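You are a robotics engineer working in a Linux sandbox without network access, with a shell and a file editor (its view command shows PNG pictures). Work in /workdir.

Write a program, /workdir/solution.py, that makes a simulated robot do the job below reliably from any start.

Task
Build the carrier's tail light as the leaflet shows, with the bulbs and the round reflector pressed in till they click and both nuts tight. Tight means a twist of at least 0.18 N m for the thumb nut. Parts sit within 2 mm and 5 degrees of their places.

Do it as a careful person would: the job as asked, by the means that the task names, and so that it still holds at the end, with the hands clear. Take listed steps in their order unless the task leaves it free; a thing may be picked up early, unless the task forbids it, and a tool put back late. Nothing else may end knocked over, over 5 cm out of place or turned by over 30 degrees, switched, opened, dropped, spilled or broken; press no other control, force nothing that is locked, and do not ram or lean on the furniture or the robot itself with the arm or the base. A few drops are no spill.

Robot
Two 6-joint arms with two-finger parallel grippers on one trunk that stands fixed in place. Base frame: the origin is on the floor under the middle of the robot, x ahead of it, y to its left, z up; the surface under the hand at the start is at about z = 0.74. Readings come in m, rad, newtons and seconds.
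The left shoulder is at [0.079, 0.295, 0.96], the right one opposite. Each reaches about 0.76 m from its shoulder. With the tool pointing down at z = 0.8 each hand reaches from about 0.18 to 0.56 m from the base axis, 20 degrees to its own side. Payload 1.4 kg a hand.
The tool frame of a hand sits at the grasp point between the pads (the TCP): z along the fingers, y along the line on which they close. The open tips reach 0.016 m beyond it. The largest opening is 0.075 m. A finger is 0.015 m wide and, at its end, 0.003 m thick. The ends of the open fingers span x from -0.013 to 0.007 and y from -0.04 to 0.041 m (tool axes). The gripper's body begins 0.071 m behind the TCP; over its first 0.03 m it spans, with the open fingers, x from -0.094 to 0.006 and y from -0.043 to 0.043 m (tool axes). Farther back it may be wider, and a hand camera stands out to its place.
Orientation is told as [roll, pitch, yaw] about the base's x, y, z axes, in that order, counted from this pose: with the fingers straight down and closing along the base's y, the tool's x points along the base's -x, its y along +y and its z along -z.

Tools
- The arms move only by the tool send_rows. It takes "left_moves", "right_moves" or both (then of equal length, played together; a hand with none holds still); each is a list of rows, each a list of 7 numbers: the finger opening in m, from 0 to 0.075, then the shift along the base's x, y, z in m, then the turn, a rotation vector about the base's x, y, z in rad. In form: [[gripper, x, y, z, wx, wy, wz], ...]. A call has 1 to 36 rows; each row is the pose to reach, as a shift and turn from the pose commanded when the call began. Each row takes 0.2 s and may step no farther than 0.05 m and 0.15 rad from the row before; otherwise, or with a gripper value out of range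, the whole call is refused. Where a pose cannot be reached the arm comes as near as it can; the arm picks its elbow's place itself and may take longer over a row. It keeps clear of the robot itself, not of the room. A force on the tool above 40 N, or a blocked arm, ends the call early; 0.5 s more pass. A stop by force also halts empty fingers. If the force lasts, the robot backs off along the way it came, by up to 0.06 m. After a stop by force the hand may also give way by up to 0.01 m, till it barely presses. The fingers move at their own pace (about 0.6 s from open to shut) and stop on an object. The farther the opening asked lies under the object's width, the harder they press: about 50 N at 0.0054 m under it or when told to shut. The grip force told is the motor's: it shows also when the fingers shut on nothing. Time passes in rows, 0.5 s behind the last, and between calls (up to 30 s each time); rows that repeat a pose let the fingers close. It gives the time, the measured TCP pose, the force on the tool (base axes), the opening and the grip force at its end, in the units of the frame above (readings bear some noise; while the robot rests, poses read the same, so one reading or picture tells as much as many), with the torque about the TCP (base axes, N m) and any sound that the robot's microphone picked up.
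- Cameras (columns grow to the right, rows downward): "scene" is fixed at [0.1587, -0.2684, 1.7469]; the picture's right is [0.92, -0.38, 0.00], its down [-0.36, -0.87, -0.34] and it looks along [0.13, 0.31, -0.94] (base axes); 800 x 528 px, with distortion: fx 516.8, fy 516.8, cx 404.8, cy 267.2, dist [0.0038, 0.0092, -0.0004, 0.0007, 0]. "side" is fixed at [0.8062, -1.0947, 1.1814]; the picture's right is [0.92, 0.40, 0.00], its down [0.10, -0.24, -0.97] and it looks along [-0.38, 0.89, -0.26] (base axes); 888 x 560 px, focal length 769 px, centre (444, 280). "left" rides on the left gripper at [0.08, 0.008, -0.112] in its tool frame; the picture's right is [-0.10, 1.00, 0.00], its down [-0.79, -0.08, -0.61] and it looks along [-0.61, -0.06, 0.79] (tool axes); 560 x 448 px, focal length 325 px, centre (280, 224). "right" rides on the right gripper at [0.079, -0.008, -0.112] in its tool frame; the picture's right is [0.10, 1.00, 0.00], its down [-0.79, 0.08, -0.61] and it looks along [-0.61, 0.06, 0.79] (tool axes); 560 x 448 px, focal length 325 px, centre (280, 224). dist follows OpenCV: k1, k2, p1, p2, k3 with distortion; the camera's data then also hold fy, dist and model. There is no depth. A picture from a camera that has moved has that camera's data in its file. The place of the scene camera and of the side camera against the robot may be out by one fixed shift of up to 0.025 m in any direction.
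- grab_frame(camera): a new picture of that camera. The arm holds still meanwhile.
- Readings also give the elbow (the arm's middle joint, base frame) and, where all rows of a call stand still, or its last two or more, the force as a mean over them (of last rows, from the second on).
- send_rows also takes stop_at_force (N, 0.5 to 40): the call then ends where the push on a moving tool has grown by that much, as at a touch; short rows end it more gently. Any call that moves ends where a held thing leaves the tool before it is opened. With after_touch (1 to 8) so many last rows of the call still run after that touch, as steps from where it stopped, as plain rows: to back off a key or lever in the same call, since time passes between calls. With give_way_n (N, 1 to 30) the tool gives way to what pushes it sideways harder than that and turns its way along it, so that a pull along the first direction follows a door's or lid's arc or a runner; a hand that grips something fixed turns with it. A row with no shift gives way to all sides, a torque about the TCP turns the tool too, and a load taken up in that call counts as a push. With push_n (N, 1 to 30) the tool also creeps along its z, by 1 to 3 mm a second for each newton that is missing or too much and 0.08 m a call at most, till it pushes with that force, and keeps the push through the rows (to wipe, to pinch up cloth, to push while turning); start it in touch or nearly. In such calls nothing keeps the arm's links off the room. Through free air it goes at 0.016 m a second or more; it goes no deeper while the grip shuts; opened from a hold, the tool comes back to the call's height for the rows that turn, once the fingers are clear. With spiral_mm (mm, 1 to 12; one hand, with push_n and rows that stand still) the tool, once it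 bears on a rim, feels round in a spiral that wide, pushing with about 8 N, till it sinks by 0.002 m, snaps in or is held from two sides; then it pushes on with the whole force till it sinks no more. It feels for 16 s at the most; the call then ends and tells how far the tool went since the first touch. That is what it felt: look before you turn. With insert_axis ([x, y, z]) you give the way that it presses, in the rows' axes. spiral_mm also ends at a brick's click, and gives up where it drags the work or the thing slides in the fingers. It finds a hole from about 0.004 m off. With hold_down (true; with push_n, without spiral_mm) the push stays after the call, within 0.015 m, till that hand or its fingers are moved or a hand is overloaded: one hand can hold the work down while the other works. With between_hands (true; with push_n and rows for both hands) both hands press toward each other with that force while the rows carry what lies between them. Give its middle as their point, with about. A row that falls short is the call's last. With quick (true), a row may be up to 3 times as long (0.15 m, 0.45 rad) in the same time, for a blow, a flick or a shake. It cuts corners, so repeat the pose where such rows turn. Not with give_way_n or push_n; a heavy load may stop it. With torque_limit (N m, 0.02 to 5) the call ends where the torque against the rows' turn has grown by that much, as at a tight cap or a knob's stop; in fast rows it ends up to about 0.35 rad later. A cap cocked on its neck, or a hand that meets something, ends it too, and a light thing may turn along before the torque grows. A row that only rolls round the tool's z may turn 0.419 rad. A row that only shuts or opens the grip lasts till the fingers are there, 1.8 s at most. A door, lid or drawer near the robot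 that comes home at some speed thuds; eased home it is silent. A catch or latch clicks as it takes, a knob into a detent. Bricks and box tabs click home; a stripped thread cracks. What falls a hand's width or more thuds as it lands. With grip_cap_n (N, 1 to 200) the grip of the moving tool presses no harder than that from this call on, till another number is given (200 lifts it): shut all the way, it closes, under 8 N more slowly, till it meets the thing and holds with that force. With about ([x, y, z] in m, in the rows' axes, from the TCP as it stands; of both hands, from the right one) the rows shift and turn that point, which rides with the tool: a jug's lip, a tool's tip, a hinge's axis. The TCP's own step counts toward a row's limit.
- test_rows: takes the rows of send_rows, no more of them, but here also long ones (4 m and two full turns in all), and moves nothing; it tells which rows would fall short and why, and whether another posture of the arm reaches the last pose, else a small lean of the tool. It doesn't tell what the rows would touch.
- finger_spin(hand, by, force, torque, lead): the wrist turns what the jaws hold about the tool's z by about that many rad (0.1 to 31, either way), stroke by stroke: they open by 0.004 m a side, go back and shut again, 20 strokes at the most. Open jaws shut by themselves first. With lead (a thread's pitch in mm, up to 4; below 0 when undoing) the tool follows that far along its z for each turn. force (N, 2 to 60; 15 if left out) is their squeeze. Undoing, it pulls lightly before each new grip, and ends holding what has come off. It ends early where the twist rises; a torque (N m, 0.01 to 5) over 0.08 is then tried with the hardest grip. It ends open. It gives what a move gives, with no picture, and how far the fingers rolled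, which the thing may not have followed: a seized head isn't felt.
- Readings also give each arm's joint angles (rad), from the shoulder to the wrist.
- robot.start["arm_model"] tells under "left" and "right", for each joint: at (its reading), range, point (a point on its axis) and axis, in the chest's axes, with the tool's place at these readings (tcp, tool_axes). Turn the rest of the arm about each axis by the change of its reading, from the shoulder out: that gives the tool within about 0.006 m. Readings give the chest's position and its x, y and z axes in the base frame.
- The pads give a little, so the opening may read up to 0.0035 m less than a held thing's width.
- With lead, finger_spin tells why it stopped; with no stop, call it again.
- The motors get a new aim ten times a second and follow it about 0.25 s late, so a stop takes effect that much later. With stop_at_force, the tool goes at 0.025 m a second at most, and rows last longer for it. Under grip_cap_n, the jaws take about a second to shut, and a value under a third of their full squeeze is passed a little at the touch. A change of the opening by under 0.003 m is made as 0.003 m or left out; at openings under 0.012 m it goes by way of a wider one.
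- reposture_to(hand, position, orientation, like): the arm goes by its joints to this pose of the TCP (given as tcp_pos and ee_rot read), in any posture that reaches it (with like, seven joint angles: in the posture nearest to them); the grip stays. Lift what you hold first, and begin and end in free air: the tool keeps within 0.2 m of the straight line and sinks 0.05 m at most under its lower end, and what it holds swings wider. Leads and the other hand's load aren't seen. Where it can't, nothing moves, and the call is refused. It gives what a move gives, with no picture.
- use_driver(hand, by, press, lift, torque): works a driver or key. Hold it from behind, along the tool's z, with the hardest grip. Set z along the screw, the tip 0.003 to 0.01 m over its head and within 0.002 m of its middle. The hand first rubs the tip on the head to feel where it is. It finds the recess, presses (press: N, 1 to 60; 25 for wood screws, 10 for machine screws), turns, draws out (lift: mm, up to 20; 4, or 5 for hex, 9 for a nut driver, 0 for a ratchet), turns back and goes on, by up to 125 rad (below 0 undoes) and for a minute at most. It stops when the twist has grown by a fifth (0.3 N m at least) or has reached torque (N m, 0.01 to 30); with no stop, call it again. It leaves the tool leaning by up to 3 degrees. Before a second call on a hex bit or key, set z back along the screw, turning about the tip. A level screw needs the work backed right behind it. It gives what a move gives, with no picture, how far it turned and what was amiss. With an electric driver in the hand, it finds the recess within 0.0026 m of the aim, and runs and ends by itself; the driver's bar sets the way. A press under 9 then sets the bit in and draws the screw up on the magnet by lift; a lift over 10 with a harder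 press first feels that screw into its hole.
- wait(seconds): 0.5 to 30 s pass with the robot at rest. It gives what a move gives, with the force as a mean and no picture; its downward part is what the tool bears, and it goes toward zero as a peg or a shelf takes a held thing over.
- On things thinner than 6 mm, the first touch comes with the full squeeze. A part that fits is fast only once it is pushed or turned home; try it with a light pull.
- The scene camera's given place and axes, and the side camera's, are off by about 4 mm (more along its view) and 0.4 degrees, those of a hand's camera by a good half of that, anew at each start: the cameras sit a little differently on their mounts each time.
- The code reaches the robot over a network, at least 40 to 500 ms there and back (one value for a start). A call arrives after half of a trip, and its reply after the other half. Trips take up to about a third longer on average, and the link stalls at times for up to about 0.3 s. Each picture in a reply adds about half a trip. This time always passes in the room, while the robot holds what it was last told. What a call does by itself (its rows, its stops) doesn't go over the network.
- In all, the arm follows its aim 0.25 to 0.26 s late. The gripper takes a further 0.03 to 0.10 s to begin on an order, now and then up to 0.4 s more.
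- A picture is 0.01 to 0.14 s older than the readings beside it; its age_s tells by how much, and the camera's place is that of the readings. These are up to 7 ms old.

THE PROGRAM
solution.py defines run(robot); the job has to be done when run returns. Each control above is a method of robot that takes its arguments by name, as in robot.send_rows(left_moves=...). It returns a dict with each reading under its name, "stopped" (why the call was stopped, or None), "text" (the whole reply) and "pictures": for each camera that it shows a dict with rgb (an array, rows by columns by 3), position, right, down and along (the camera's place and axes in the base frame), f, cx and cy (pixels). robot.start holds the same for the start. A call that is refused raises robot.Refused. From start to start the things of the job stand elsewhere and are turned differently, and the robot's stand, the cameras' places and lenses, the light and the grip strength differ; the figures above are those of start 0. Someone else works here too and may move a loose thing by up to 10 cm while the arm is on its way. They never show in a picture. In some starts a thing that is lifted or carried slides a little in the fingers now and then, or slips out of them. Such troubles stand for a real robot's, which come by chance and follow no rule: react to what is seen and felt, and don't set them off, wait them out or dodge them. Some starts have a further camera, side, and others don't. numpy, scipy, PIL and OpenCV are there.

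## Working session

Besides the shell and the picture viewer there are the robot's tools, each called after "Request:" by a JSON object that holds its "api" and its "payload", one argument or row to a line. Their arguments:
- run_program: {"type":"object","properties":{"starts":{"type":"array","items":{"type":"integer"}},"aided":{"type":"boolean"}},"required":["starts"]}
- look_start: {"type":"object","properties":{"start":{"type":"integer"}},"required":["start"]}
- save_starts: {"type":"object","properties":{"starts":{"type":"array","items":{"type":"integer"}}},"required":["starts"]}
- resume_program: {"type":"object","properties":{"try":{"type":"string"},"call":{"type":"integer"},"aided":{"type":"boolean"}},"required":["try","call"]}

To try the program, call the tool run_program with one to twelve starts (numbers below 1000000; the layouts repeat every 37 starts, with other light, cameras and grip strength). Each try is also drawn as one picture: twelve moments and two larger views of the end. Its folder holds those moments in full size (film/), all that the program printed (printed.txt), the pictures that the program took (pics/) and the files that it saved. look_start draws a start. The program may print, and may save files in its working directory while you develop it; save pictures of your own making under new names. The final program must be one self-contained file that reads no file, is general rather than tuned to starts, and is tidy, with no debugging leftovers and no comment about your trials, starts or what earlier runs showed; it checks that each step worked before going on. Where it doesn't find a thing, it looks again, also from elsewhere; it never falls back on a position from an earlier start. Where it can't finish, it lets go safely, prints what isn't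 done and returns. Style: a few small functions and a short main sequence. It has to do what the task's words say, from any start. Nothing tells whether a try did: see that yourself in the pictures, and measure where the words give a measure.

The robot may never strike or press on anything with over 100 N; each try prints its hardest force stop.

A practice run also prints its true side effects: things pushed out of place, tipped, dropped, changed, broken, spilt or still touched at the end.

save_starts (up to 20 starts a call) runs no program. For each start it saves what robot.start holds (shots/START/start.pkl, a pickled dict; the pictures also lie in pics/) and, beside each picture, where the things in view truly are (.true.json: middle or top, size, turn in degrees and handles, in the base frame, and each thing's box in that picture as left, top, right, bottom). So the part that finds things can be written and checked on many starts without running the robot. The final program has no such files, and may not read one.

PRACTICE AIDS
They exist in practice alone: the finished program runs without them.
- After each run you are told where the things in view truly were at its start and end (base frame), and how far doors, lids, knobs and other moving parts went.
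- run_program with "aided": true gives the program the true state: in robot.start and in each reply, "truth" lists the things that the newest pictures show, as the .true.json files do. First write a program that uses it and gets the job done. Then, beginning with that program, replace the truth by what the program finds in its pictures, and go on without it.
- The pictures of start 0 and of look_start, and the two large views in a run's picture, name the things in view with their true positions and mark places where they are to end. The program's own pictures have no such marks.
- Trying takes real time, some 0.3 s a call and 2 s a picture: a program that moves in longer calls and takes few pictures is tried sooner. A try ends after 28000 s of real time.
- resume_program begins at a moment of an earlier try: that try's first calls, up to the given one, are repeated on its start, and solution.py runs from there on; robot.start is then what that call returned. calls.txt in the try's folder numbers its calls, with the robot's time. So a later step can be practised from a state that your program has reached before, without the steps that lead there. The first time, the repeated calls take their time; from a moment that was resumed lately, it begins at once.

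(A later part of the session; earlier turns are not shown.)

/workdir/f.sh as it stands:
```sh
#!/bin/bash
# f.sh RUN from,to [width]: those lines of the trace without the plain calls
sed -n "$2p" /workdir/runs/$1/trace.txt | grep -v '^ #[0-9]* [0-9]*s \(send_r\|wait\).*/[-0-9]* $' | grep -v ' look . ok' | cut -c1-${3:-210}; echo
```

```bash
cd /workdir && ./f.sh 039_start78 725,965 200
```

```text
   approached [-88.1 -99.2 777.2] miss [0.0 0.1 -2.1]
   in hand bulb[0.2 0.3 40.1] ax(-0.5 -0.3) moved [-0.2 0.2 -0.1] belief 0.10  mid [-88.5 -99.4 795.9] tilt 1 ['bulb[-88.0 -100.0 798.0] t0 z[0.78, 0.816]']
   in hand bulb[1.6 0.3 46.4] ax(-4.5 -0.3) moved [0.2 -0.1 6.4] belief 0.12 OFF 8.4 mid [-2.2 57.3 815.7] tilt 4 ['bulb[-1.0 57.0 824.0] t1 z[0.806, 0.842]']
   in hand bulb[1.3 0.1 46.4] ax(-4.3 -0.2) moved [-0.3 -0.1 -0.0] belief 0.12 OFF 8.1 mid [-2.5 57.1 819.9] tilt 0 ['bulb[-2.0 57.0 828.0] t4 z[0.809, 0.847]']
   approached [0.0 56.0 784.4] miss [-0.2 0.0 -1.2]
   in hand bulb[1.4 0.1 46.4] ax(-4.2 -0.2) moved [0.1 0.1 0.1] belief 0.27 OFF 8.1 mid [-0.1 56.1 800.9] tilt 1 ['bulb[0.0 56.0 809.0] t5 z[0.79, 0.828]']
   step [-5.0] to mouth [1.7 -1.0 -1.2]
   step [-5.0] to mouth [1.5 -1.0 -6.2]
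   touched down from [1.5 -1.0 4.2] miss [1.2 -1.3 1.4] 
   inserted bulb calls 29
CHECKPOINT 616 bulb3 cpu 79
   examined bulb white [-4.0 58.5 775.0] tilt 73 belief 0.42 moved 16.3 ['bulb[-7.0 60.0 792.0] t39 z[0.77, 0.814]']
PLAN bulb[-16.5 70.3 769.8] ax(44.1 -41.1) white -> bulb[-98.0 230.0 758.3] ax(90.0 0.0) left cost 16.0 lean -90 width 36 tool z [0.32, -0.08, -0.94]
   approached [-4.7 56.3 775.3] miss [2.0 -1.4 4.3]
PRINT trying again: the fingers met something over the bulb
CHECKPOINT 657 bulb3 cpu 87
   examined bulb white [-116.4 -343.2 753.1] tilt 105 belief 0.58 moved 0.4 ['bulb[-116.0 -343.0 752.0] t108 z[0.736, 0.769]']
   examined bezel  [96.7 0.2 763.5] tilt 0 belief 0.66 moved 0.3 ['bezel[97.0 0.0 763.0] t0 z[0.759, 0.768]']
   examined bulb white [-8.4 60.2 786.3] tilt 0 belief 0.50 moved 12.2 ['bulb[-7.0 60.0 792.0] t40 z[0.77, 0.814]']
PLAN bulb[-112.3 -326.3 757.9] ax(-13.2 -69.5) white -> bulb[-89.5 -103.1 750.1] ax(-1.7 9.8) right cost 5.2 lean 55 width 19 tool z [0.18, 0.75, -0.64]
   hover belief bulb 0.32 [-116.7 -343.8 753.1]
   approached [-119.1 -353.7 750.1] miss [-0.1 -0.0 -1.0]
   in hand bulb[-24.8 -0.8 26.9] ax(58.1 1.6) moved [-0.1 0.0 -0.1] belief 0.42  mid [-117.5 -343.5 784.0] tilt 108 ['bulb[-118.0 -343.0 784.0] t108 z[0.767, 0.8]']
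   in hand bulb[-24.8 -0.8 26.7] ax(58.6 1.6) moved [0.0 -0.0 0.0] belief 0.44  mid [-91.5 -100.0 780.6] tilt 11 ['bulb[-91.0 -100.0 778.0] t10 z[0.758, 0.798]']
   approached [-89.5 -103.1 754.1] miss [1.1 0.5 0.7]
   touched down from [1.1 0.5 4.7] miss [-0.4 1.2 1.3] 
CHECKPOINT 715 bulb3 cpu 97
   examined bulb white [-7.2 60.2 786.8] tilt 0 belief 0.37 moved 1.3 ['bulb[-6.0 59.0 792.0] t36 z[0.77, 0.814]']
PLAN bulb[-7.0 60.2 768.8] ax(-0.4 -0.0) white -> bulb[0.0 112.0 769.0] ax(0.0 0.0) left cost 1.7 lean 0 width 19 tool z [0.01, 0.0, -1.0]
   hover belief bulb 0.55 [-8.2 60.3 786.8]
   approached [-9.2 60.6 796.8] miss [-0.1 -0.1 -1.0]
   in hand bulb[-0.6 0.1 39.1] ax(-0.7 -0.6) moved [0.3 -0.2 0.0] belief 0.09 OFF 6.2 mid [-6.1 58.7 826.2] tilt 1 ['bulb[-4.0 58.0 832.0] t34 z[0.809, 0.854]']
   in hand bulb[-1.2 0.7 38.9] ax(0.1 -0.9) moved [-0.4 0.5 -0.2] belief 0.12 OFF 6.0 mid [1.9 117.5 824.6] tilt 1 ['bulb[4.0 116.0 830.0] t34 z[0.808, 0.852]']
   approached [0.0 112.0 784.4] miss [-0.4 0.1 -0.1]
   in hand bulb[-1.2 0.7 38.9] ax(0.1 -1.1) moved [0.0 -0.1 0.0] belief 0.27 OFF 5.8 mid [-0.6 112.4 802.6] tilt 1 ['bulb[1.0 111.0 808.0] t34 z[0.786, 0.83]']
   step [-5.0] to mouth [-1.5 0.3 -1.7]
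   step [-5.0] to mouth [-0.5 -0.2 -5.9]
   touched down from [-0.5 -0.2 4.5] miss [-0.5 -0.3 4.1] BLOCKED
   inserted bulb calls 22
CHECKPOINT 760 bulb3 cpu 100
 #763 look l UNLOCATED tool [-16.6 108.7 850.2] corr [0.0 0.0 0.0] n 111 0.66
   EXAMINE FAILED bulb white [-3.0 121.6 773.8] tilt 74 belief 0.34 moved 21.2 ['bulb[-5.0 115.0 794.0] t53 z[0.773, 0.815]']
FIND [-1.0 111.8 792.5]
```

```bash
cd /workdir && ./f.sh 039_start78 1036,1560 200 | grep -v 'EXAMINE FAILED bulb.*\[\]$' | head -70
```

```text
 #884 look l UNLOCATED tool [192.0 70.2 848.1] corr [0.0 0.0 0.0] n 22 0.50
 #887 look l UNLOCATED tool [174.7 87.1 778.3] corr [0.0 0.0 0.0] n 0 0.00
FOUND missing [('bulb', 'white')]
CHECKPOINT 892 bulb3 cpu 116
   examined bulb white [-89.0 -101.8 769.4] tilt 2 belief 0.67 moved 3.8 ['bulb[-89.0 -102.0 767.0] t0 z[0.749, 0.785]']
PLAN bulb[-88.9 -102.4 751.4] ax(-0.4 1.7) white -> bulb[0.0 56.0 769.0] ax(0.0 0.0) left cost 1.0 lean 0 width 19 tool z [0.01, -0.03, -1.0]
   hover belief bulb 0.49 [-89.5 -100.7 769.4]
   approached [-90.1 -99.5 779.3] miss [0.9 -1.0 -1.0]
   in hand bulb[0.3 -0.8 39.3] ax(-2.3 1.5) moved [0.6 -0.1 0.3] belief 0.39  mid [-88.6 -99.6 796.3] tilt 1 ['bulb[-89.0 -100.0 795.0] t2 z[0.776, 0.813]']
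   in hand bulb[0.7 -1.1 39.4] ax(-3.5 1.7) moved [0.1 -0.2 0.1] belief 0.50  mid [-0.3 61.6 819.5] tilt 2 ['bulb[0.0 61.0 818.0] t1 z[0.8, 0.836]']
   approached [0.0 56.0 784.4] miss [-0.0 -0.1 -2.4]
   in hand bulb[0.7 -1.0 39.4] ax(-3.5 1.8) moved [-0.0 0.1 0.0] belief 0.38  mid [0.7 56.6 800.3] tilt 1 ['bulb[1.0 56.0 799.0] t1 z[0.78, 0.817]']
   step [-5.0] to mouth [-0.6 0.6 -2.7]
   step [-5.0] to mouth [-0.7 0.3 -9.0]
   touched down from [-0.7 0.3 1.4] miss [-0.9 0.2 1.1] 
   inserted bulb calls 22
CHECKPOINT 939 bulb3 cpu 119
   examined bulb white [0.3 56.3 789.2] tilt 1 belief 0.61 moved 1.1 ['bulb[0.0 56.0 788.0] t0 z[0.77, 0.806]']
   approached [0.4 56.5 811.2] miss [-0.3 0.1 -0.5]
 #955 1480s send_r l n3 [-3.7 1.5 -13.1]  tcp[373.2 127.1 820.2] F[-2.   0.7 15.4] T-0.02 w0.0/11 heard: snap
CHECKPOINT 957 bulb2 cpu 120
   examined bulb white [148.4 -282.9 753.1] tilt 107 belief 0.66 moved 1.1 ['bulb[149.0 -283.0 753.0] t109 z[0.736, 0.77]']
PLAN bulb[131.7 -286.9 758.5] ax(68.1 12.8) white -> bulb[-113.1 112.3 758.3] ax(10.0 80.0) right cost 6.4 lean -120 width 19 tool z [0.21, 0.05, -0.98]
   hover belief bulb 0.65 [148.4 -282.9 753.1]
   approached [156.2 -281.0 750.6] miss [-0.0 -0.2 -2.1]
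   in hand bulb[22.5 -0.5 -3.4] ax(-58.5 1.1) moved [-0.0 0.1 0.0] belief 0.43  mid [150.7 -282.3 783.0] tilt 108 ['bulb[151.0 -283.0 782.0] t109 z[0.765, 0.799]']
 #988 look r UNLOCATED tool [-110.9 133.7 779.2] corr [0.0 0.0 0.0] n 170 0.63
 #990 look r UNLOCATED tool [-111.0 133.6 778.8] corr [0.0 0.0 0.0] n 170 0.63
   in hand bulb[22.4 -0.3 -3.5] ax(-58.3 0.8) moved [0.0 0.1 -0.0] belief 0.51  mid [-111.6 130.7 770.1] tilt 90 ['bulb[-111.0 131.0 770.0] t91 z[0.758, 0.782]']
   approached [-113.1 112.3 762.3] miss [0.1 0.3 -1.8]
   touched down from [0.1 0.3 2.2] miss [0.3 1.0 -0.1] 
CHECKPOINT 997 bulb2 cpu 127
   examined bulb white [-109.0 131.6 758.5] tilt 89 belief 0.67 moved 0.9 ['bulb[-109.0 132.0 758.0] t90 z[0.747, 0.77]']
PLAN bulb[-112.6 114.0 758.2] ax(11.4 78.6) white -> bulb[-90.0 -100.0 749.0] ax(0.0 0.0) left cost 3.5 lean -50 width 19 tool z [-0.12, -0.62, -0.78]
   hover belief bulb 0.53 [-109.0 132.2 758.5]
   approached [-107.3 141.1 759.7] miss [0.7 -0.2 -0.4]
   in hand bulb[21.3 0.1 30.3] ax(-49.7 -0.2) moved [0.9 0.0 0.3] belief 0.49  mid [-108.7 131.2 790.2] tilt 88 ['bulb[-109.0 131.0 790.0] t90 z[0.778, 0.802]']
   in hand bulb[21.5 0.1 29.8] ax(-50.0 -0.2) moved [0.1 -0.1 -0.4] belief 0.62  mid [-90.5 -97.8 777.9] tilt 1 ['bulb[-90.0 -98.0 777.0] t2 z[0.759, 0.796]']
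   approached [-90.0 -100.0 753.0] miss [0.1 0.4 0.3]
   touched down from [0.1 0.4 4.3] miss [-0.7 0.9 1.0] 
CHECKPOINT 1043 bulb2 cpu 134
   examined bulb white [-88.4 -99.8 767.6] tilt 1 belief 0.53 moved 2.1 ['bulb[-88.0 -100.0 767.0] t0 z[0.749, 0.785]']
PLAN bulb[-88.3 -99.6 749.6] ax(-0.3 -0.7) white -> bulb[0.0 112.0 769.0] ax(0.0 0.0) left cost 1.0 lean 0 width 19 tool z [0.01, 0.01, -1.0]
   hover belief bulb 0.52 [-88.5 -100.0 767.6]
   approached [-89.1 -99.3 777.6] miss [0.3 0.3 -2.8]
   in hand bulb[-0.6 -0.0 36.8] ax(-0.2 -0.2) moved [-0.8 -0.1 -0.5] belief 0.52  mid [-89.3 -100.7 798.4] tilt 1 ['bulb[-89.0 -101.0 797.0] t0 z[0.779, 0.815]']
   in hand bulb[-0.5 0.0 36.8] ax(-0.7 -0.2) moved [-0.0 0.1 -0.0] belief 0.25  mid [-1.7 112.2 821.9] tilt 1 ['bulb[-1.0 112.0 821.0] t1 z[0.803, 0.839]', 'bulb[-7.0 116.0 792.0] t52 z[0.771, 0.813]'
   approached [0.0 112.0 784.4] miss [7.2 -3.0 5.6]
   in hand bulb[-0.6 0.2 36.7] ax(-0.8 -0.3) moved [-0.1 0.1 -0.1] belief 0.12  mid [8.9 107.6 808.5] tilt 1 ['bulb[9.0 107.0 807.0] t3 z[0.789, 0.826]', 'bulb[-5.0 115.0 793.0] t24 z[0.771, 0.815]']
   step [-5.0] to mouth [10.2 -4.4 9.8]
   step [-5.0] to mouth [9.7 -5.4 9.7]
   step [-5.0] to mouth [9.7 -4.6 9.7]
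   step [-2.7] to mouth [9.6 -5.0 9.8]
   approached [0.0 112.0 784.4] miss [7.7 -3.1 5.9]
   in hand bulb[-0.6 0.1 36.7] ax(-0.8 -0.3) moved [-0.0 -0.1 -0.0] belief 0.13  mid [8.5 107.5 808.3] tilt 2 ['bulb[9.0 107.0 807.0] t4 z[0.788, 0.826]', 'bulb[-5.0 115.0 793.0] t23 z[0.772, 0.815]']
   step [-5.0] to mouth [9.9 -5.1 9.6]
   step [-5.0] to mouth [9.8 -4.1 9.6]
   step [-5.0] to mouth [10.0 -4.2 9.5]
   step [-2.5] to mouth [9.7 -4.5 9.4]
   approached [0.0 112.0 784.4] miss [7.4 -3.5 5.9]
   in hand bulb[-0.7 0.1 36.6] ax(-0.7 -0.3) moved [-0.1 0.0 -0.0] belief 0.13  mid [8.4 107.6 808.4] tilt 2 ['bulb[8.0 107.0 807.0] t4 z[0.788, 0.826]', 'bulb[-6.0 115.0 793.0] t23 z[0.772, 0.815]']
   step [-5.0] to mouth [9.8 -5.6 9.7]
   step [-5.0] to mouth [10.1 -5.1 9.6]
   step [-5.0] to mouth [9.7 -4.8 9.4]
   step [-2.4] to mouth [10.0 -4.7 9.6]
   approached [0.0 112.0 784.4] miss [7.5 -2.8 6.0]
   in hand bulb[-0.7 0.5 36.7] ax(-0.6 -0.6) moved [0.0 0.2 0.0] belief 0.17  mid [8.5 107.9 808.4] tilt 1 ['bulb[8.0 108.0 807.0] t4 z[0.788, 0.826]', 'bulb[-6.0 115.0 794.0] t23 z[0.772, 0.815]']
   step [-5.0] to mouth [10.5 -4.6 9.6]
   step [-5.0] to mouth [10.4 -4.7 9.5]
   step [-5.0] to mouth [10.1 -4.7 9.5]
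```

```bash
cd /workdir && ./f.sh 039_start78 1560,2150 190 | grep -v 'EXAMINE FAILED bulb.*\[\]$' | grep -v '   step' | head -60; sed -n 670,750p runs/039_start78/trace.txt | grep 'look\|in hand\|PLAN\|examined' | cut -c1-170
```

```text
 #1307 look l UNLOCATED tool [197.6 81.6 850.9] corr [0.0 0.0 0.0] n 20 0.60
 #1354 look l UNLOCATED tool [192.5 81.2 848.3] corr [0.0 0.0 0.0] n 23 0.57
 #1356 look l UNLOCATED tool [172.9 96.4 780.3] corr [0.0 0.0 0.0] n 0 0.00
FOUND missing [('bulb', 'white')]
   examined bulb white [0.8 113.2 773.2] tilt 75 belief 0.39 moved 13.9 ['bulb[-8.0 113.0 793.0] t38 z[0.772, 0.814]']
PLAN bulb[7.5 97.1 768.6] ax(-22.1 63.1) white -> bulb[-83.1 212.3 758.3] ax(10.0 80.0) left cost 10.1 lean -90 width 36 tool z [-0.09, 0.24, -0.97]
   approached [-0.1 112.7 773.6] miss [-0.2 -0.1 3.9]
   in hand bulb[-1.3 -18.1 16.9] ax(-0.7 89.3) moved [-0.2 -0.1 -0.1] belief 0.14 OFF 15.3 mid [-1.2 115.7 802.8] tilt 75 ['bulb[0.0 112.0 788.0] t0 z[0.77, 0.806]']
   in hand bulb[-0.9 -18.1 17.2] ax(-0.7 89.3) moved [0.4 0.1 0.2] belief 0.11 OFF 146.4 mid [-83.0 231.5 772.0] tilt 89 []
   approached [-83.1 212.3 762.3] miss [-0.4 -0.1 0.5]
   touched down from [-0.4 -0.1 4.5] miss [-0.1 -0.0 -2.0] 
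CHECKPOINT 1400 bulb1 cpu 160
FIND [-80.5 230.1 756.4]
 #1470 look l UNLOCATED tool [197.6 122.9 849.6] corr [0.0 0.0 0.0] n 16 0.91
 #1472 look l UNLOCATED tool [172.9 127.5 779.0] corr [0.0 0.0 0.0] n 8 1.00
 #1526 look l UNLOCATED tool [200.1 79.4 853.5] corr [0.0 0.0 0.0] n 18 0.61
FOUND missing [('bulb', 'white')]
CHECKPOINT 1532 bulb1 cpu 177
FIND False
 #1625 look l UNLOCATED tool [198.0 79.4 845.7] corr [0.0 0.0 0.0] n 18 0.61
 #1627 look l UNLOCATED tool [165.2 123.0 819.0] corr [0.0 0.0 0.0] n 39 0.91
 #1635 look l UNLOCATED tool [172.6 164.4 778.4] corr [0.0 0.0 0.0] n 14 0.98
FOUND missing [('bulb', 'white')]
   examined bulb white [0.2 111.8 789.1] tilt 0 belief 0.77 moved 2.1 ['bulb[0.0 112.0 788.0] t0 z[0.77, 0.806]']
   approached [0.2 111.7 811.1] miss [0.1 -0.5 -1.3]
 #1657 2572s send_r l n3 [-2.8 1.2 -11.8]  tcp[372.5 183.0 820.0] F[ 0.5 -0.4 16.9] T0.05 w0.0/17 heard: snap
CHECKPOINT 1659 lens5 cpu 191
   examined lens red [-166.0 243.3 773.0] tilt 1 belief 0.73 moved 0.5 ['lens[-166.0 243.0 773.0] t0 z[0.749, 0.797]']
PLAN lens[-166.0 243.1 749.0] ax(0.1 0.5) red -> lens[0.0 56.0 763.0] ax(0.0 0.0) left cost 0.3 lean 10 width 45 tool z [-0.15, 0.08, -0.99]
   hover belief lens 0.74 [-165.8 243.0 773.0]
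   approached [-167.3 244.0 782.7] miss [0.1 0.3 -1.9]
   in hand lens[-6.6 -0.2 43.1] ax(7.7 0.0) moved [-0.2 -0.1 -0.1] belief 0.67  mid [-165.3 243.2 803.2] tilt 0 ['lens[-166.0 243.0 804.0] t0 z[0.779, 0.828]']
   in hand lens[-6.2 -0.3 42.7] ax(7.4 0.2) moved [0.3 -0.1 -0.4] belief 0.55  mid [-3.4 58.4 830.0] tilt 1 ['lens[-4.0 59.0 830.0] t0 z[0.806, 0.854]']
   approached [0.0 56.0 773.0] miss [0.2 0.2 -2.6]
   in hand lens[-6.0 -0.2 42.7] ax(7.3 0.2) moved [0.1 0.0 -0.0] belief 0.62  mid [-0.5 56.3 794.6] tilt 1 ['lens[-1.0 56.0 794.0] t1 z[0.77, 0.819]']
   touched down from [0.0 -0.1 -0.4] miss [-0.2 -0.5 -0.2] 
   inserted lens calls 19
CHECKPOINT 1703 lens5 cpu 194
   examined lens red [-0.1 56.0 787.4] tilt 0 belief 0.66 moved 0.9 ['lens[-1.0 56.0 787.0] t0 z[0.763, 0.811]']
CHECKPOINT 1708 lens4 cpu 195
   examined lens red [-154.1 48.4 773.0] tilt 1 belief 0.78 moved 0.8 ['lens[-154.0 48.0 773.0] t0 z[0.749, 0.797]']
PLAN lens[-154.3 48.6 749.0] ax(0.5 -0.6) red -> lens[0.0 0.0 763.0] ax(0.0 0.0) left cost 0.1 lean 0 width 45 tool z [-0.01, 0.01, -1.0]
   hover belief lens 0.74 [-154.0 48.2 773.0]
   approached [-154.8 48.6 782.5] miss [0.1 0.2 -0.1]
   in hand lens[-1.3 -0.2 44.6] ax(-0.2 0.2) moved [-0.4 -0.1 -0.3] belief 0.56  mid [-153.1 48.3 803.4] tilt 0 ['lens[-153.0 48.0 803.0] t0 z[0.779, 0.827]']
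   in hand lens[-0.9 -0.3 44.3] ax(-0.5 0.3) moved [0.3 -0.0 -0.3] belief 0.58  mid [-0.1 1.9 828.3] tilt 0 ['lens[0.0 2.0 828.0] t1 z[0.804, 0.852]']
   approached [0.0 0.0 773.0] miss [1.4 -0.8 -0.3]
   in hand lens[-0.9 -0.2 44.2] ax(-0.4 0.2) moved [-0.0 0.0 -0.0] belief 0.59  mid [1.1 -0.6 796.7] tilt 1 ['lens[1.0 -1.0 796.0] t1 z[0.771, 0.821]']
   touched down from [-0.6 0.2 0.1] miss [-0.7 0.2 0.0] 
   inserted lens calls 31
CHECKPOINT 1762 lens4 cpu 198
   examined lens red [-0.4 0.4 787.5] tilt 0 belief 0.65 moved 0.2 ['lens[-1.0 0.0 787.0] t0 z[0.763, 0.811]']
CHECKPOINT 1767 lens3 cpu 198
   examined lens white [-147.8 -63.7 773.9] tilt 0 belief 0.73 moved 0.9 ['lens[-148.0 -64.0 773.0] t0 z[0.749, 0.797]']
PLAN lens[-147.8 -63.8 749.9] ax(0.0 0.1) white -> lens[0.0 -56.0 763.0] ax(0.0 0.0) left cost 0.1 lean 0 width 45 tool z [-0.0, -0.0, -1.0]
   hover belief lens 0.69 [-148.1 -63.6 773.9]

 #531 look l ok tool [-88.4 -97.3 814.9] corr [0.1 0.1 -0.3] n 68 0.86
   in hand bulb[-0.9 -0.6 36.5] ax(0.2 1.5) moved [0.2 0.1 0.1] belief 0.40  mid [-87.6 -97.5 796.4] tilt 1 ['bulb[-87.0 -97.0 796.0] t1 z[0.777, 0.814]']
 #533 look l ok tool [-88.4 -97.4 815.0] corr [0.1 -0.2 0.1] n 68 0.84
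   in hand bulb[-0.7 -0.6 36.4] ax(-0.1 1.5) moved [0.1 0.0 -0.1] belief 0.42  mid [-87.7 -97.5 796.6] tilt 1 ['bulb[-87.0 -97.0 796.0] t1 z[0.777, 0.814]']
 #535 look l ok tool [-92.1 -100.7 798.7] corr [-0.2 -0.1 0.0] n 61 0.89
   in hand bulb[-0.8 -0.6 36.4] ax(0.2 1.4) moved [0.0 -0.0 -0.0] belief 0.51  mid [-89.9 -100.6 780.4] tilt 5 ['bulb[-90.0 -101.0 779.0] t6 z[0.76, 0.799]']
 #550 look l ok tool [-92.8 -112.5 868.3] corr [0.0 -0.2 0.0] n 250 0.84
 #552 look l ok tool [-85.8 -55.3 858.5] corr [-0.7 0.6 -0.8] n 143 0.68
   examined bulb white [-87.6 -99.7 767.1] tilt 0 belief 0.64 moved 2.8 ['bulb[-88.0 -100.0 767.0] t0 z[0.749, 0.785]']
PLAN bulb[-87.6 -99.6 749.1] ax(0.0 -0.2) white -> bulb[0.0 56.0 769.0] ax(0.0 0.0) left cost 1.0 lean 0 width 19 tool z [-0.0, 0.0, -1.0]
 #555 look l ok tool [-85.4 -98.4 819.2] corr [0.4 -0.3 0.2] n 70 0.94
 #587 look l ok tool [-88.5 -99.5 818.0] corr [-0.3 -0.4 -0.5] n 68 0.92
   in hand bulb[0.2 0.3 40.1] ax(-0.5 -0.3) moved [-0.2 0.2 -0.1] belief 0.10  mid [-88.5 -99.4 795.9] tilt 1 ['bulb[-88.0 -100.0 798.0] t0 z[0.78, 0.816]']
 #589 look l ok tool [-2.1 57.4 844.1] corr [-0.0 1.1 0.4] n 279 0.88
   in hand bulb[1.6 0.3 46.4] ax(-4.5 -0.3) moved [0.2 -0.1 6.4] belief 0.12 OFF 8.4 mid [-2.2 57.3 815.7] tilt 4 ['bulb[-1.0 57.0 824.0] t1 z[0.806, 0.842]']
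 #591 look l ok tool [-4.2 58.4 848.3] corr [-0.0 0.8 0.1] n 289 0.86
   in hand bulb[1.3 0.1 46.4] ax(-4.3 -0.2) moved [-0.3 -0.1 -0.0] belief 0.12 OFF 8.1 mid [-2.5 57.1 819.9] tilt 0 ['bulb[-2.0 57.0 828.0] t4 z[0.809, 0.847]']
```

```bash
cd /workdir && cat src/c_vision.py; cat show.py
```

```text
from b_models import *


# ------------------------------------------------------------------ fitting models to pictures

class View:
    """A picture, the pose of its camera, and the pixels that nothing of the robot covers."""

    def __init__(self, picture, pose):
        self.rgb, self.f, self.pose = picture['rgb'], picture['f'], pose
        self.centre = np.array([picture['cx'], picture['cy']]) - 0.5
        if 'dist' in picture:
            lens = np.array([[self.f, 0, self.centre[0]], [0, picture.get('fy', self.f), self.centre[1]], Z])
            plain = lens.copy()
            plain[1, 1] = self.f
            self.rgb = cv2.undistort(self.rgb, lens, np.array(picture['dist'], float), None, plain)
        self.smooth = cv2.GaussianBlur(self.rgb, (0, 0), 0.8)
        self.open = np.zeros(self.rgb.shape[:2], np.uint8)
        self.open[4:-4, 4:-4] = 1

    @property
    def eye(self):
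        return self.pose[:3, 3]

    @cached_property
    def edges(self):
        return edge_maps(self, 0.3)

    @cached_property
    def broad_edges(self):
        return cv2.dilate(self.edges.astype(np.int16), np.ones((3, 3))).astype(np.int8)

    def pixels(self, points):
        seen = (points - self.eye) @ self.pose[:3, :3]
        return self.f * seen[..., :2] / np.maximum(seen[..., 2:], MM) + self.centre

    def sample(self, image, pixels):
        x, y = np.moveaxis(np.clip(pixels + 0.5, 0, np.array(image.shape[1::-1]) - 1).astype(int), -1, 0)
        return image[y, x]

    def sees(self, points):
        return self.sample(self.open, self.pixels(points)) > 0

    def blot(self, mask, points, margin):
        """Clears from the mask what lies within the points' hull, or within margin pixels of it."""
        if len(points):
            hull = cv2.convexHull(np.clip(self.pixels(points), -3000, 3000).round().astype(np.int32))
            cv2.fillConvexPoly(mask, hull, 0)
            cv2.polylines(mask, [hull], True, 0, 2 * margin + 1)

    def project(self, points, directions):
        """The pixels of points on lines, and the unit normals of those lines in the picture."""
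        pixels = self.pixels(points)
        return pixels, unit(self.pixels(points + 0.1 * MM * directions) - pixels)[:, ::-1] * [1, -1]

    def match(self, points, directions, reach):
        """For each point on a line: how many pixels off the nearest strong edge lies, how far to
        trust that, and how that distance changes as the point shifts."""
        if not len(points):
            return np.zeros(0), np.zeros(0), np.zeros((0, 3))
        pixels, normals = self.project(points, directions)
        steps = np.arange(-reach - 1.5, reach + 1.6, 0.5)
        colours = 0
        for aside in (-1.2, 0, 1.2):
            at = (pixels + aside * normals[:, ::-1] * [1, -1])[:, None] + steps[:, None] * normals[:, None]
            colours += cv2.remap(self.smooth, at.astype(np.float32), None, cv2.INTER_CUBIC) / 3
        steps, contrast = steps[2:-2], norm(colours[:, 4:] - colours[:, :-4])
        left, middle, right = contrast[:, :-2], contrast[:, 1:-1], contrast[:, 2:]
        peaks = (middle >= left) * (middle > right) * np.sqrt(middle) * np.exp(-(steps[1:-1] / reach) ** 2)
        best = np.arange(len(points)), peaks.argmax(1)
        a, b, c = left[best], middle[best], right[best]
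        offsets = steps[1:-1][best[1]] + np.clip(0.25 * (a - c) / np.minimum(a - 2 * b + c, -1e-6), -0.5, 0.5)
        seen = (points - self.eye) @ self.pose[:3, :3]
        slopes = self.f / seen[:, 2:] * np.c_[normals, -dot(normals, seen[:, :2]) / seen[:, 2]]
        return offsets, np.clip((b - 6) / 30, 0, 1) * (peaks[best] > 0), slopes @ self.pose[:3, :3].T


def adjust(prior, doubt, measure, reaches, start=None):
    """The pose that agrees best with a prior of this covariance and with the edges. measure(pose,
    reach) gives their offsets, weights and derivatives. Gives the pose, its covariance, and how much
    of the edges' length was found in place."""
    pose, firmness = prior if start is None else start, inverse(doubt)
    for reach in reaches:
        offsets, trust, slopes = measure(pose, reach)
        step = np.zeros(6)
        for _ in range(4):
            weighted = slopes.T * trust / (1 + ((offsets - slopes @ step) / (0.35 * reach)) ** 2) / 0.5
            spread = inverse(weighted @ slopes + firmness)
            step = spread @ (weighted @ offsets + firmness @ between(pose, prior))
        pose = nudge(pose, step)
    return pose, spread, np.sqrt(trust) * (abs(offsets - slopes @ step) < 1)


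def shown(lines, view, solids):
    """Those of the points and directions that the view shows."""
    points, directions = lines
    seen = view.sees(points)
    seen[seen] = ~hidden(points[seen], view.eye, solids)
    return points[seen], directions[seen]


def edge_maps(view, blur):
    """For each of eight directions, how much more edge there is along it than across it (up to 100).
    All clear edges count alike, and each only along its ridge."""
    image = view.smooth.astype(np.float32)
    gx, gy = cv2.Sobel(image, -1, 1, 0) / 8, cv2.Sobel(image, -1, 0, 1) / 8
    xx, xy, yy = (cv2.transform(a * b, np.ones((1, 3))) for a, b in ((gx, gx), (gx, gy), (gy, gy)))
    faint = 4 + (cv2.blur(image.mean(2), (15, 15)) / 32) ** 2
    scale = view.open / (np.maximum(xx + yy, 2 * cv2.GaussianBlur(xx + yy, (0, 0), 2)) + faint)
    maps = [cv2.GaussianBlur(((xx - yy) * np.cos(a) + 2 * xy * np.sin(a)) * scale, (0, 0), blur)
            for a in np.arange(8) * np.pi / 4]
    return (np.dstack(maps) * 100).astype(np.int8)


def direction_index(normals):
    return np.round(np.arctan2(normals[:, 1], normals[:, 0]) * 8 / np.pi).astype(int) % 8


def rough_cameras(view, doubt, span=48):
    """A few poses of the camera, drawn by its covariance and then panned, that put the board's edges
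    near those in the picture."""
    maps = np.pad(edge_maps(view, 2.5), ((span, span), (span, span), (0, 0))).transpose(2, 0, 1).copy()
    given, options = view.pose, []
    points, directions = (rows[::2] for rows in silhouette(FIXTURE_EDGES, view.eye))
    for step in np.random.default_rng(0).multivariate_normal(np.zeros(6), 1.5 * doubt, 200):
        view.pose = nudge(given, step)
        seen = view.sees(points)
        pixels, normals = view.project(points[seen], directions[seen])
        score = np.zeros((span + 1, span + 1), np.int32)
        for (x, y), k in zip(pixels.round().astype(int), direction_index(normals)):
            score += maps[k, y:y + 2 * span + 1:2, x:x + 2 * span + 1:2]
        y, x = np.array(np.unravel_index(score.argmax(), score.shape)) * 2 - span
        options.append((score.max(), view.pose @ turn(np.array([y, -x, 0]) / view.f / 1.1)))
    view.pose = given
    return [pose for _, pose in sorted(options, key=lambda option: -option[0])[:5]]


def locate_camera(view, doubt, solids):
    """Corrects the view's pose by the board's edges. Gives the covariance, or None if they don't fit."""
    prior = view.pose
    rough = np.trace(doubt[3:, 3:]) + np.trace(doubt[:3, :3]) / 0.25 ** 2 > 0.035 ** 2

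    def measure(pose, reach):
        view.pose = pose
        points, directions = shown(silhouette(FIXTURE_EDGES, view.eye), view, solids)
        offsets, trust, slopes = view.match(points, directions, reach)
        return offsets, trust, -np.c_[slopes, np.cross(points - view.eye, slopes)]

    if rough:
        fits = [adjust(prior, doubt, measure, (9, 7, 5, 4, 3, 2, 2), start) for start in rough_cameras(view, doubt)]
    else:
        fits = [adjust(prior, doubt, measure, (6, 4, 3, 2))]
    pose, spread, view.found = max(fits, key=lambda fit: fit[2].sum())
    found, share = view.found.sum(), view.found.mean() if len(view.found) else 0
    enough = ((60, 0.8), (100, 0.66)) if rough else ((16, 0.72), (25, 0.6), (120, 0.48))
    good = any(found > least and share > part for least, part in enough)
    view.pose = pose if good else prior
    return spread if good else None


def fit_part(part, views, doubt, solids, reaches=(5, 3, 2, 2)):
    """The part moved to fit the views."""
    lift = shift(part.shape.height / 2 * Z)

    def measure(centre, reach):
        trial, rows = part.at(centre @ inverse(lift)), []
        for view in views:
            points, directions = shown(trial.lines(view.eye), view, solids)
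            offsets, trust, slopes = view.match(points, directions, reach)
            trust *= min(1, 20 / (len(points) + 1))
            rows.append((offsets, trust, np.c_[slopes, np.cross(points - trial.middle, slopes)]))
        return map(np.concatenate, zip(*rows))

    return part.at(adjust(part.pose @ lift, doubt, measure, reaches)[0] @ inverse(lift))


def doubt_of(mm, degrees):
    return np.diag(np.r_[np.ones(3) * mm * MM, np.ones(3) * degrees * DEG] ** 2)


def camera_pose(picture):
    pose = shift(picture['position'])
    pose[:3, :3] = Rotation.from_matrix(np.c_[picture['right'], picture['down'], picture['along']]).as_matrix()
    return pose


def grid(xs, ys, z):
    return np.array(list(itertools.product(xs, ys, [z])))


def find_board(picture):
    """The robot's base in the board's frame, from a picture of the fixed camera."""
    view = View(picture, camera_pose(picture))
    red, _, blue = np.moveaxis(view.smooth.astype(np.float32), -1, 0)
    warmth = (red - blue) / (red + blue + 20)
    wood = np.clip((warmth - np.median(warmth)) * 10, 0, 1)
    maps = edge_maps(view, 2.0) / np.float32(100)
    edges = FIXTURE_EDGES[(FIXTURE_EDGES[:, 9] > 0) | (FIXTURE_EDGES[:, 2] == BOARD)][::5]
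    inside = grid((-0.17, -0.11, -0.05, 0.053), np.linspace(-0.31, 0.31, 10), BOARD)
    outside = np.vstack([grid((-0.02, 0.02, -0.21, 0.155), np.linspace(-0.17, 0.17, 7), BOARD),
                         grid(np.linspace(-0.17, 0.12, 6), (-0.345, 0.345), BOARD)])
    places, options = grid(np.arange(0.25, 0.7, 0.005), np.arange(-0.25, 0.25, 0.005), 0), []
    for spin in turn(Z, np.arange(-15, 16, 3) * DEG):
        ways = direction_index(view.project(carry(spin, edges[:, :3]) + 0.45 * X, carry(spin, edges[:, 3:6]))[1])
        cues = [(maps[..., k], point, 1) for k, point in zip(ways, edges[:, :3])]
        cues += [(wood, point, 1) for point in inside] + [(wood, point, -1) for point in outside]
        score = sum(sign * view.sample(image, view.pixels(places + carry(spin, point))) for image, point, sign in cues)
        options.append((score.max(), shift(places[score.argmax()]) @ spin))
    return inverse(max(options, key=lambda option: option[0])[1])
"""show.py RUN [-r] [-hHALF_MM] [-nPX] [-cCOLS] N... : zoom round the TCP (or whole with -h0), models overlaid unless -r"""
from dv import *
a=sys.argv[2:]; o={x[1]:x[2:] for x in a if x[0]=='-'}; half=float(o.get('h',50))*MM; n=int(o.get('n',330)); ims=[]
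for k in [x for x in a if x[0]!='-']:
    v=view(sys.argv[1],k); P=[] if 'r' in o else [p for p in [v.held] if p]+v.parts
    c=np.array(eval(o['p']))*MM if 'p' in o else carry(v.tool,float(o.get('z',20))*MM*Z)[0]
    if half: ims.append(close(v,c,half,P,n,k,'r' not in o))
    else:
        im=v.rgb.copy()
        for p in P: dots(im,v.pixels(p.lines(v.eye)[0]))
        if 'r' not in o: dots(im,v.pixels(shown(silhouette(FIXTURE_EDGES,v.eye),v,v.solids)[0]),(255,0,255))
        cv2.putText(im,k,(2,14),0,.45,(0,255,255)); ims.append(im)
save('/workdir/tmp/show.png',sheet(ims,min(len(ims),int(o.get('c',4 if half else 2)))))
```

```bash
cd /workdir; wc -l src/*.py
```

```text
  122 src/a_geometry.py
  275 src/b_models.py
  209 src/c_vision.py
  196 src/d_finding.py
  237 src/e_arm.py
  194 src/f_bench.py
  176 src/g_planning.py
  215 src/h_skills.py
  140 src/i_job.py
 1764 total
```

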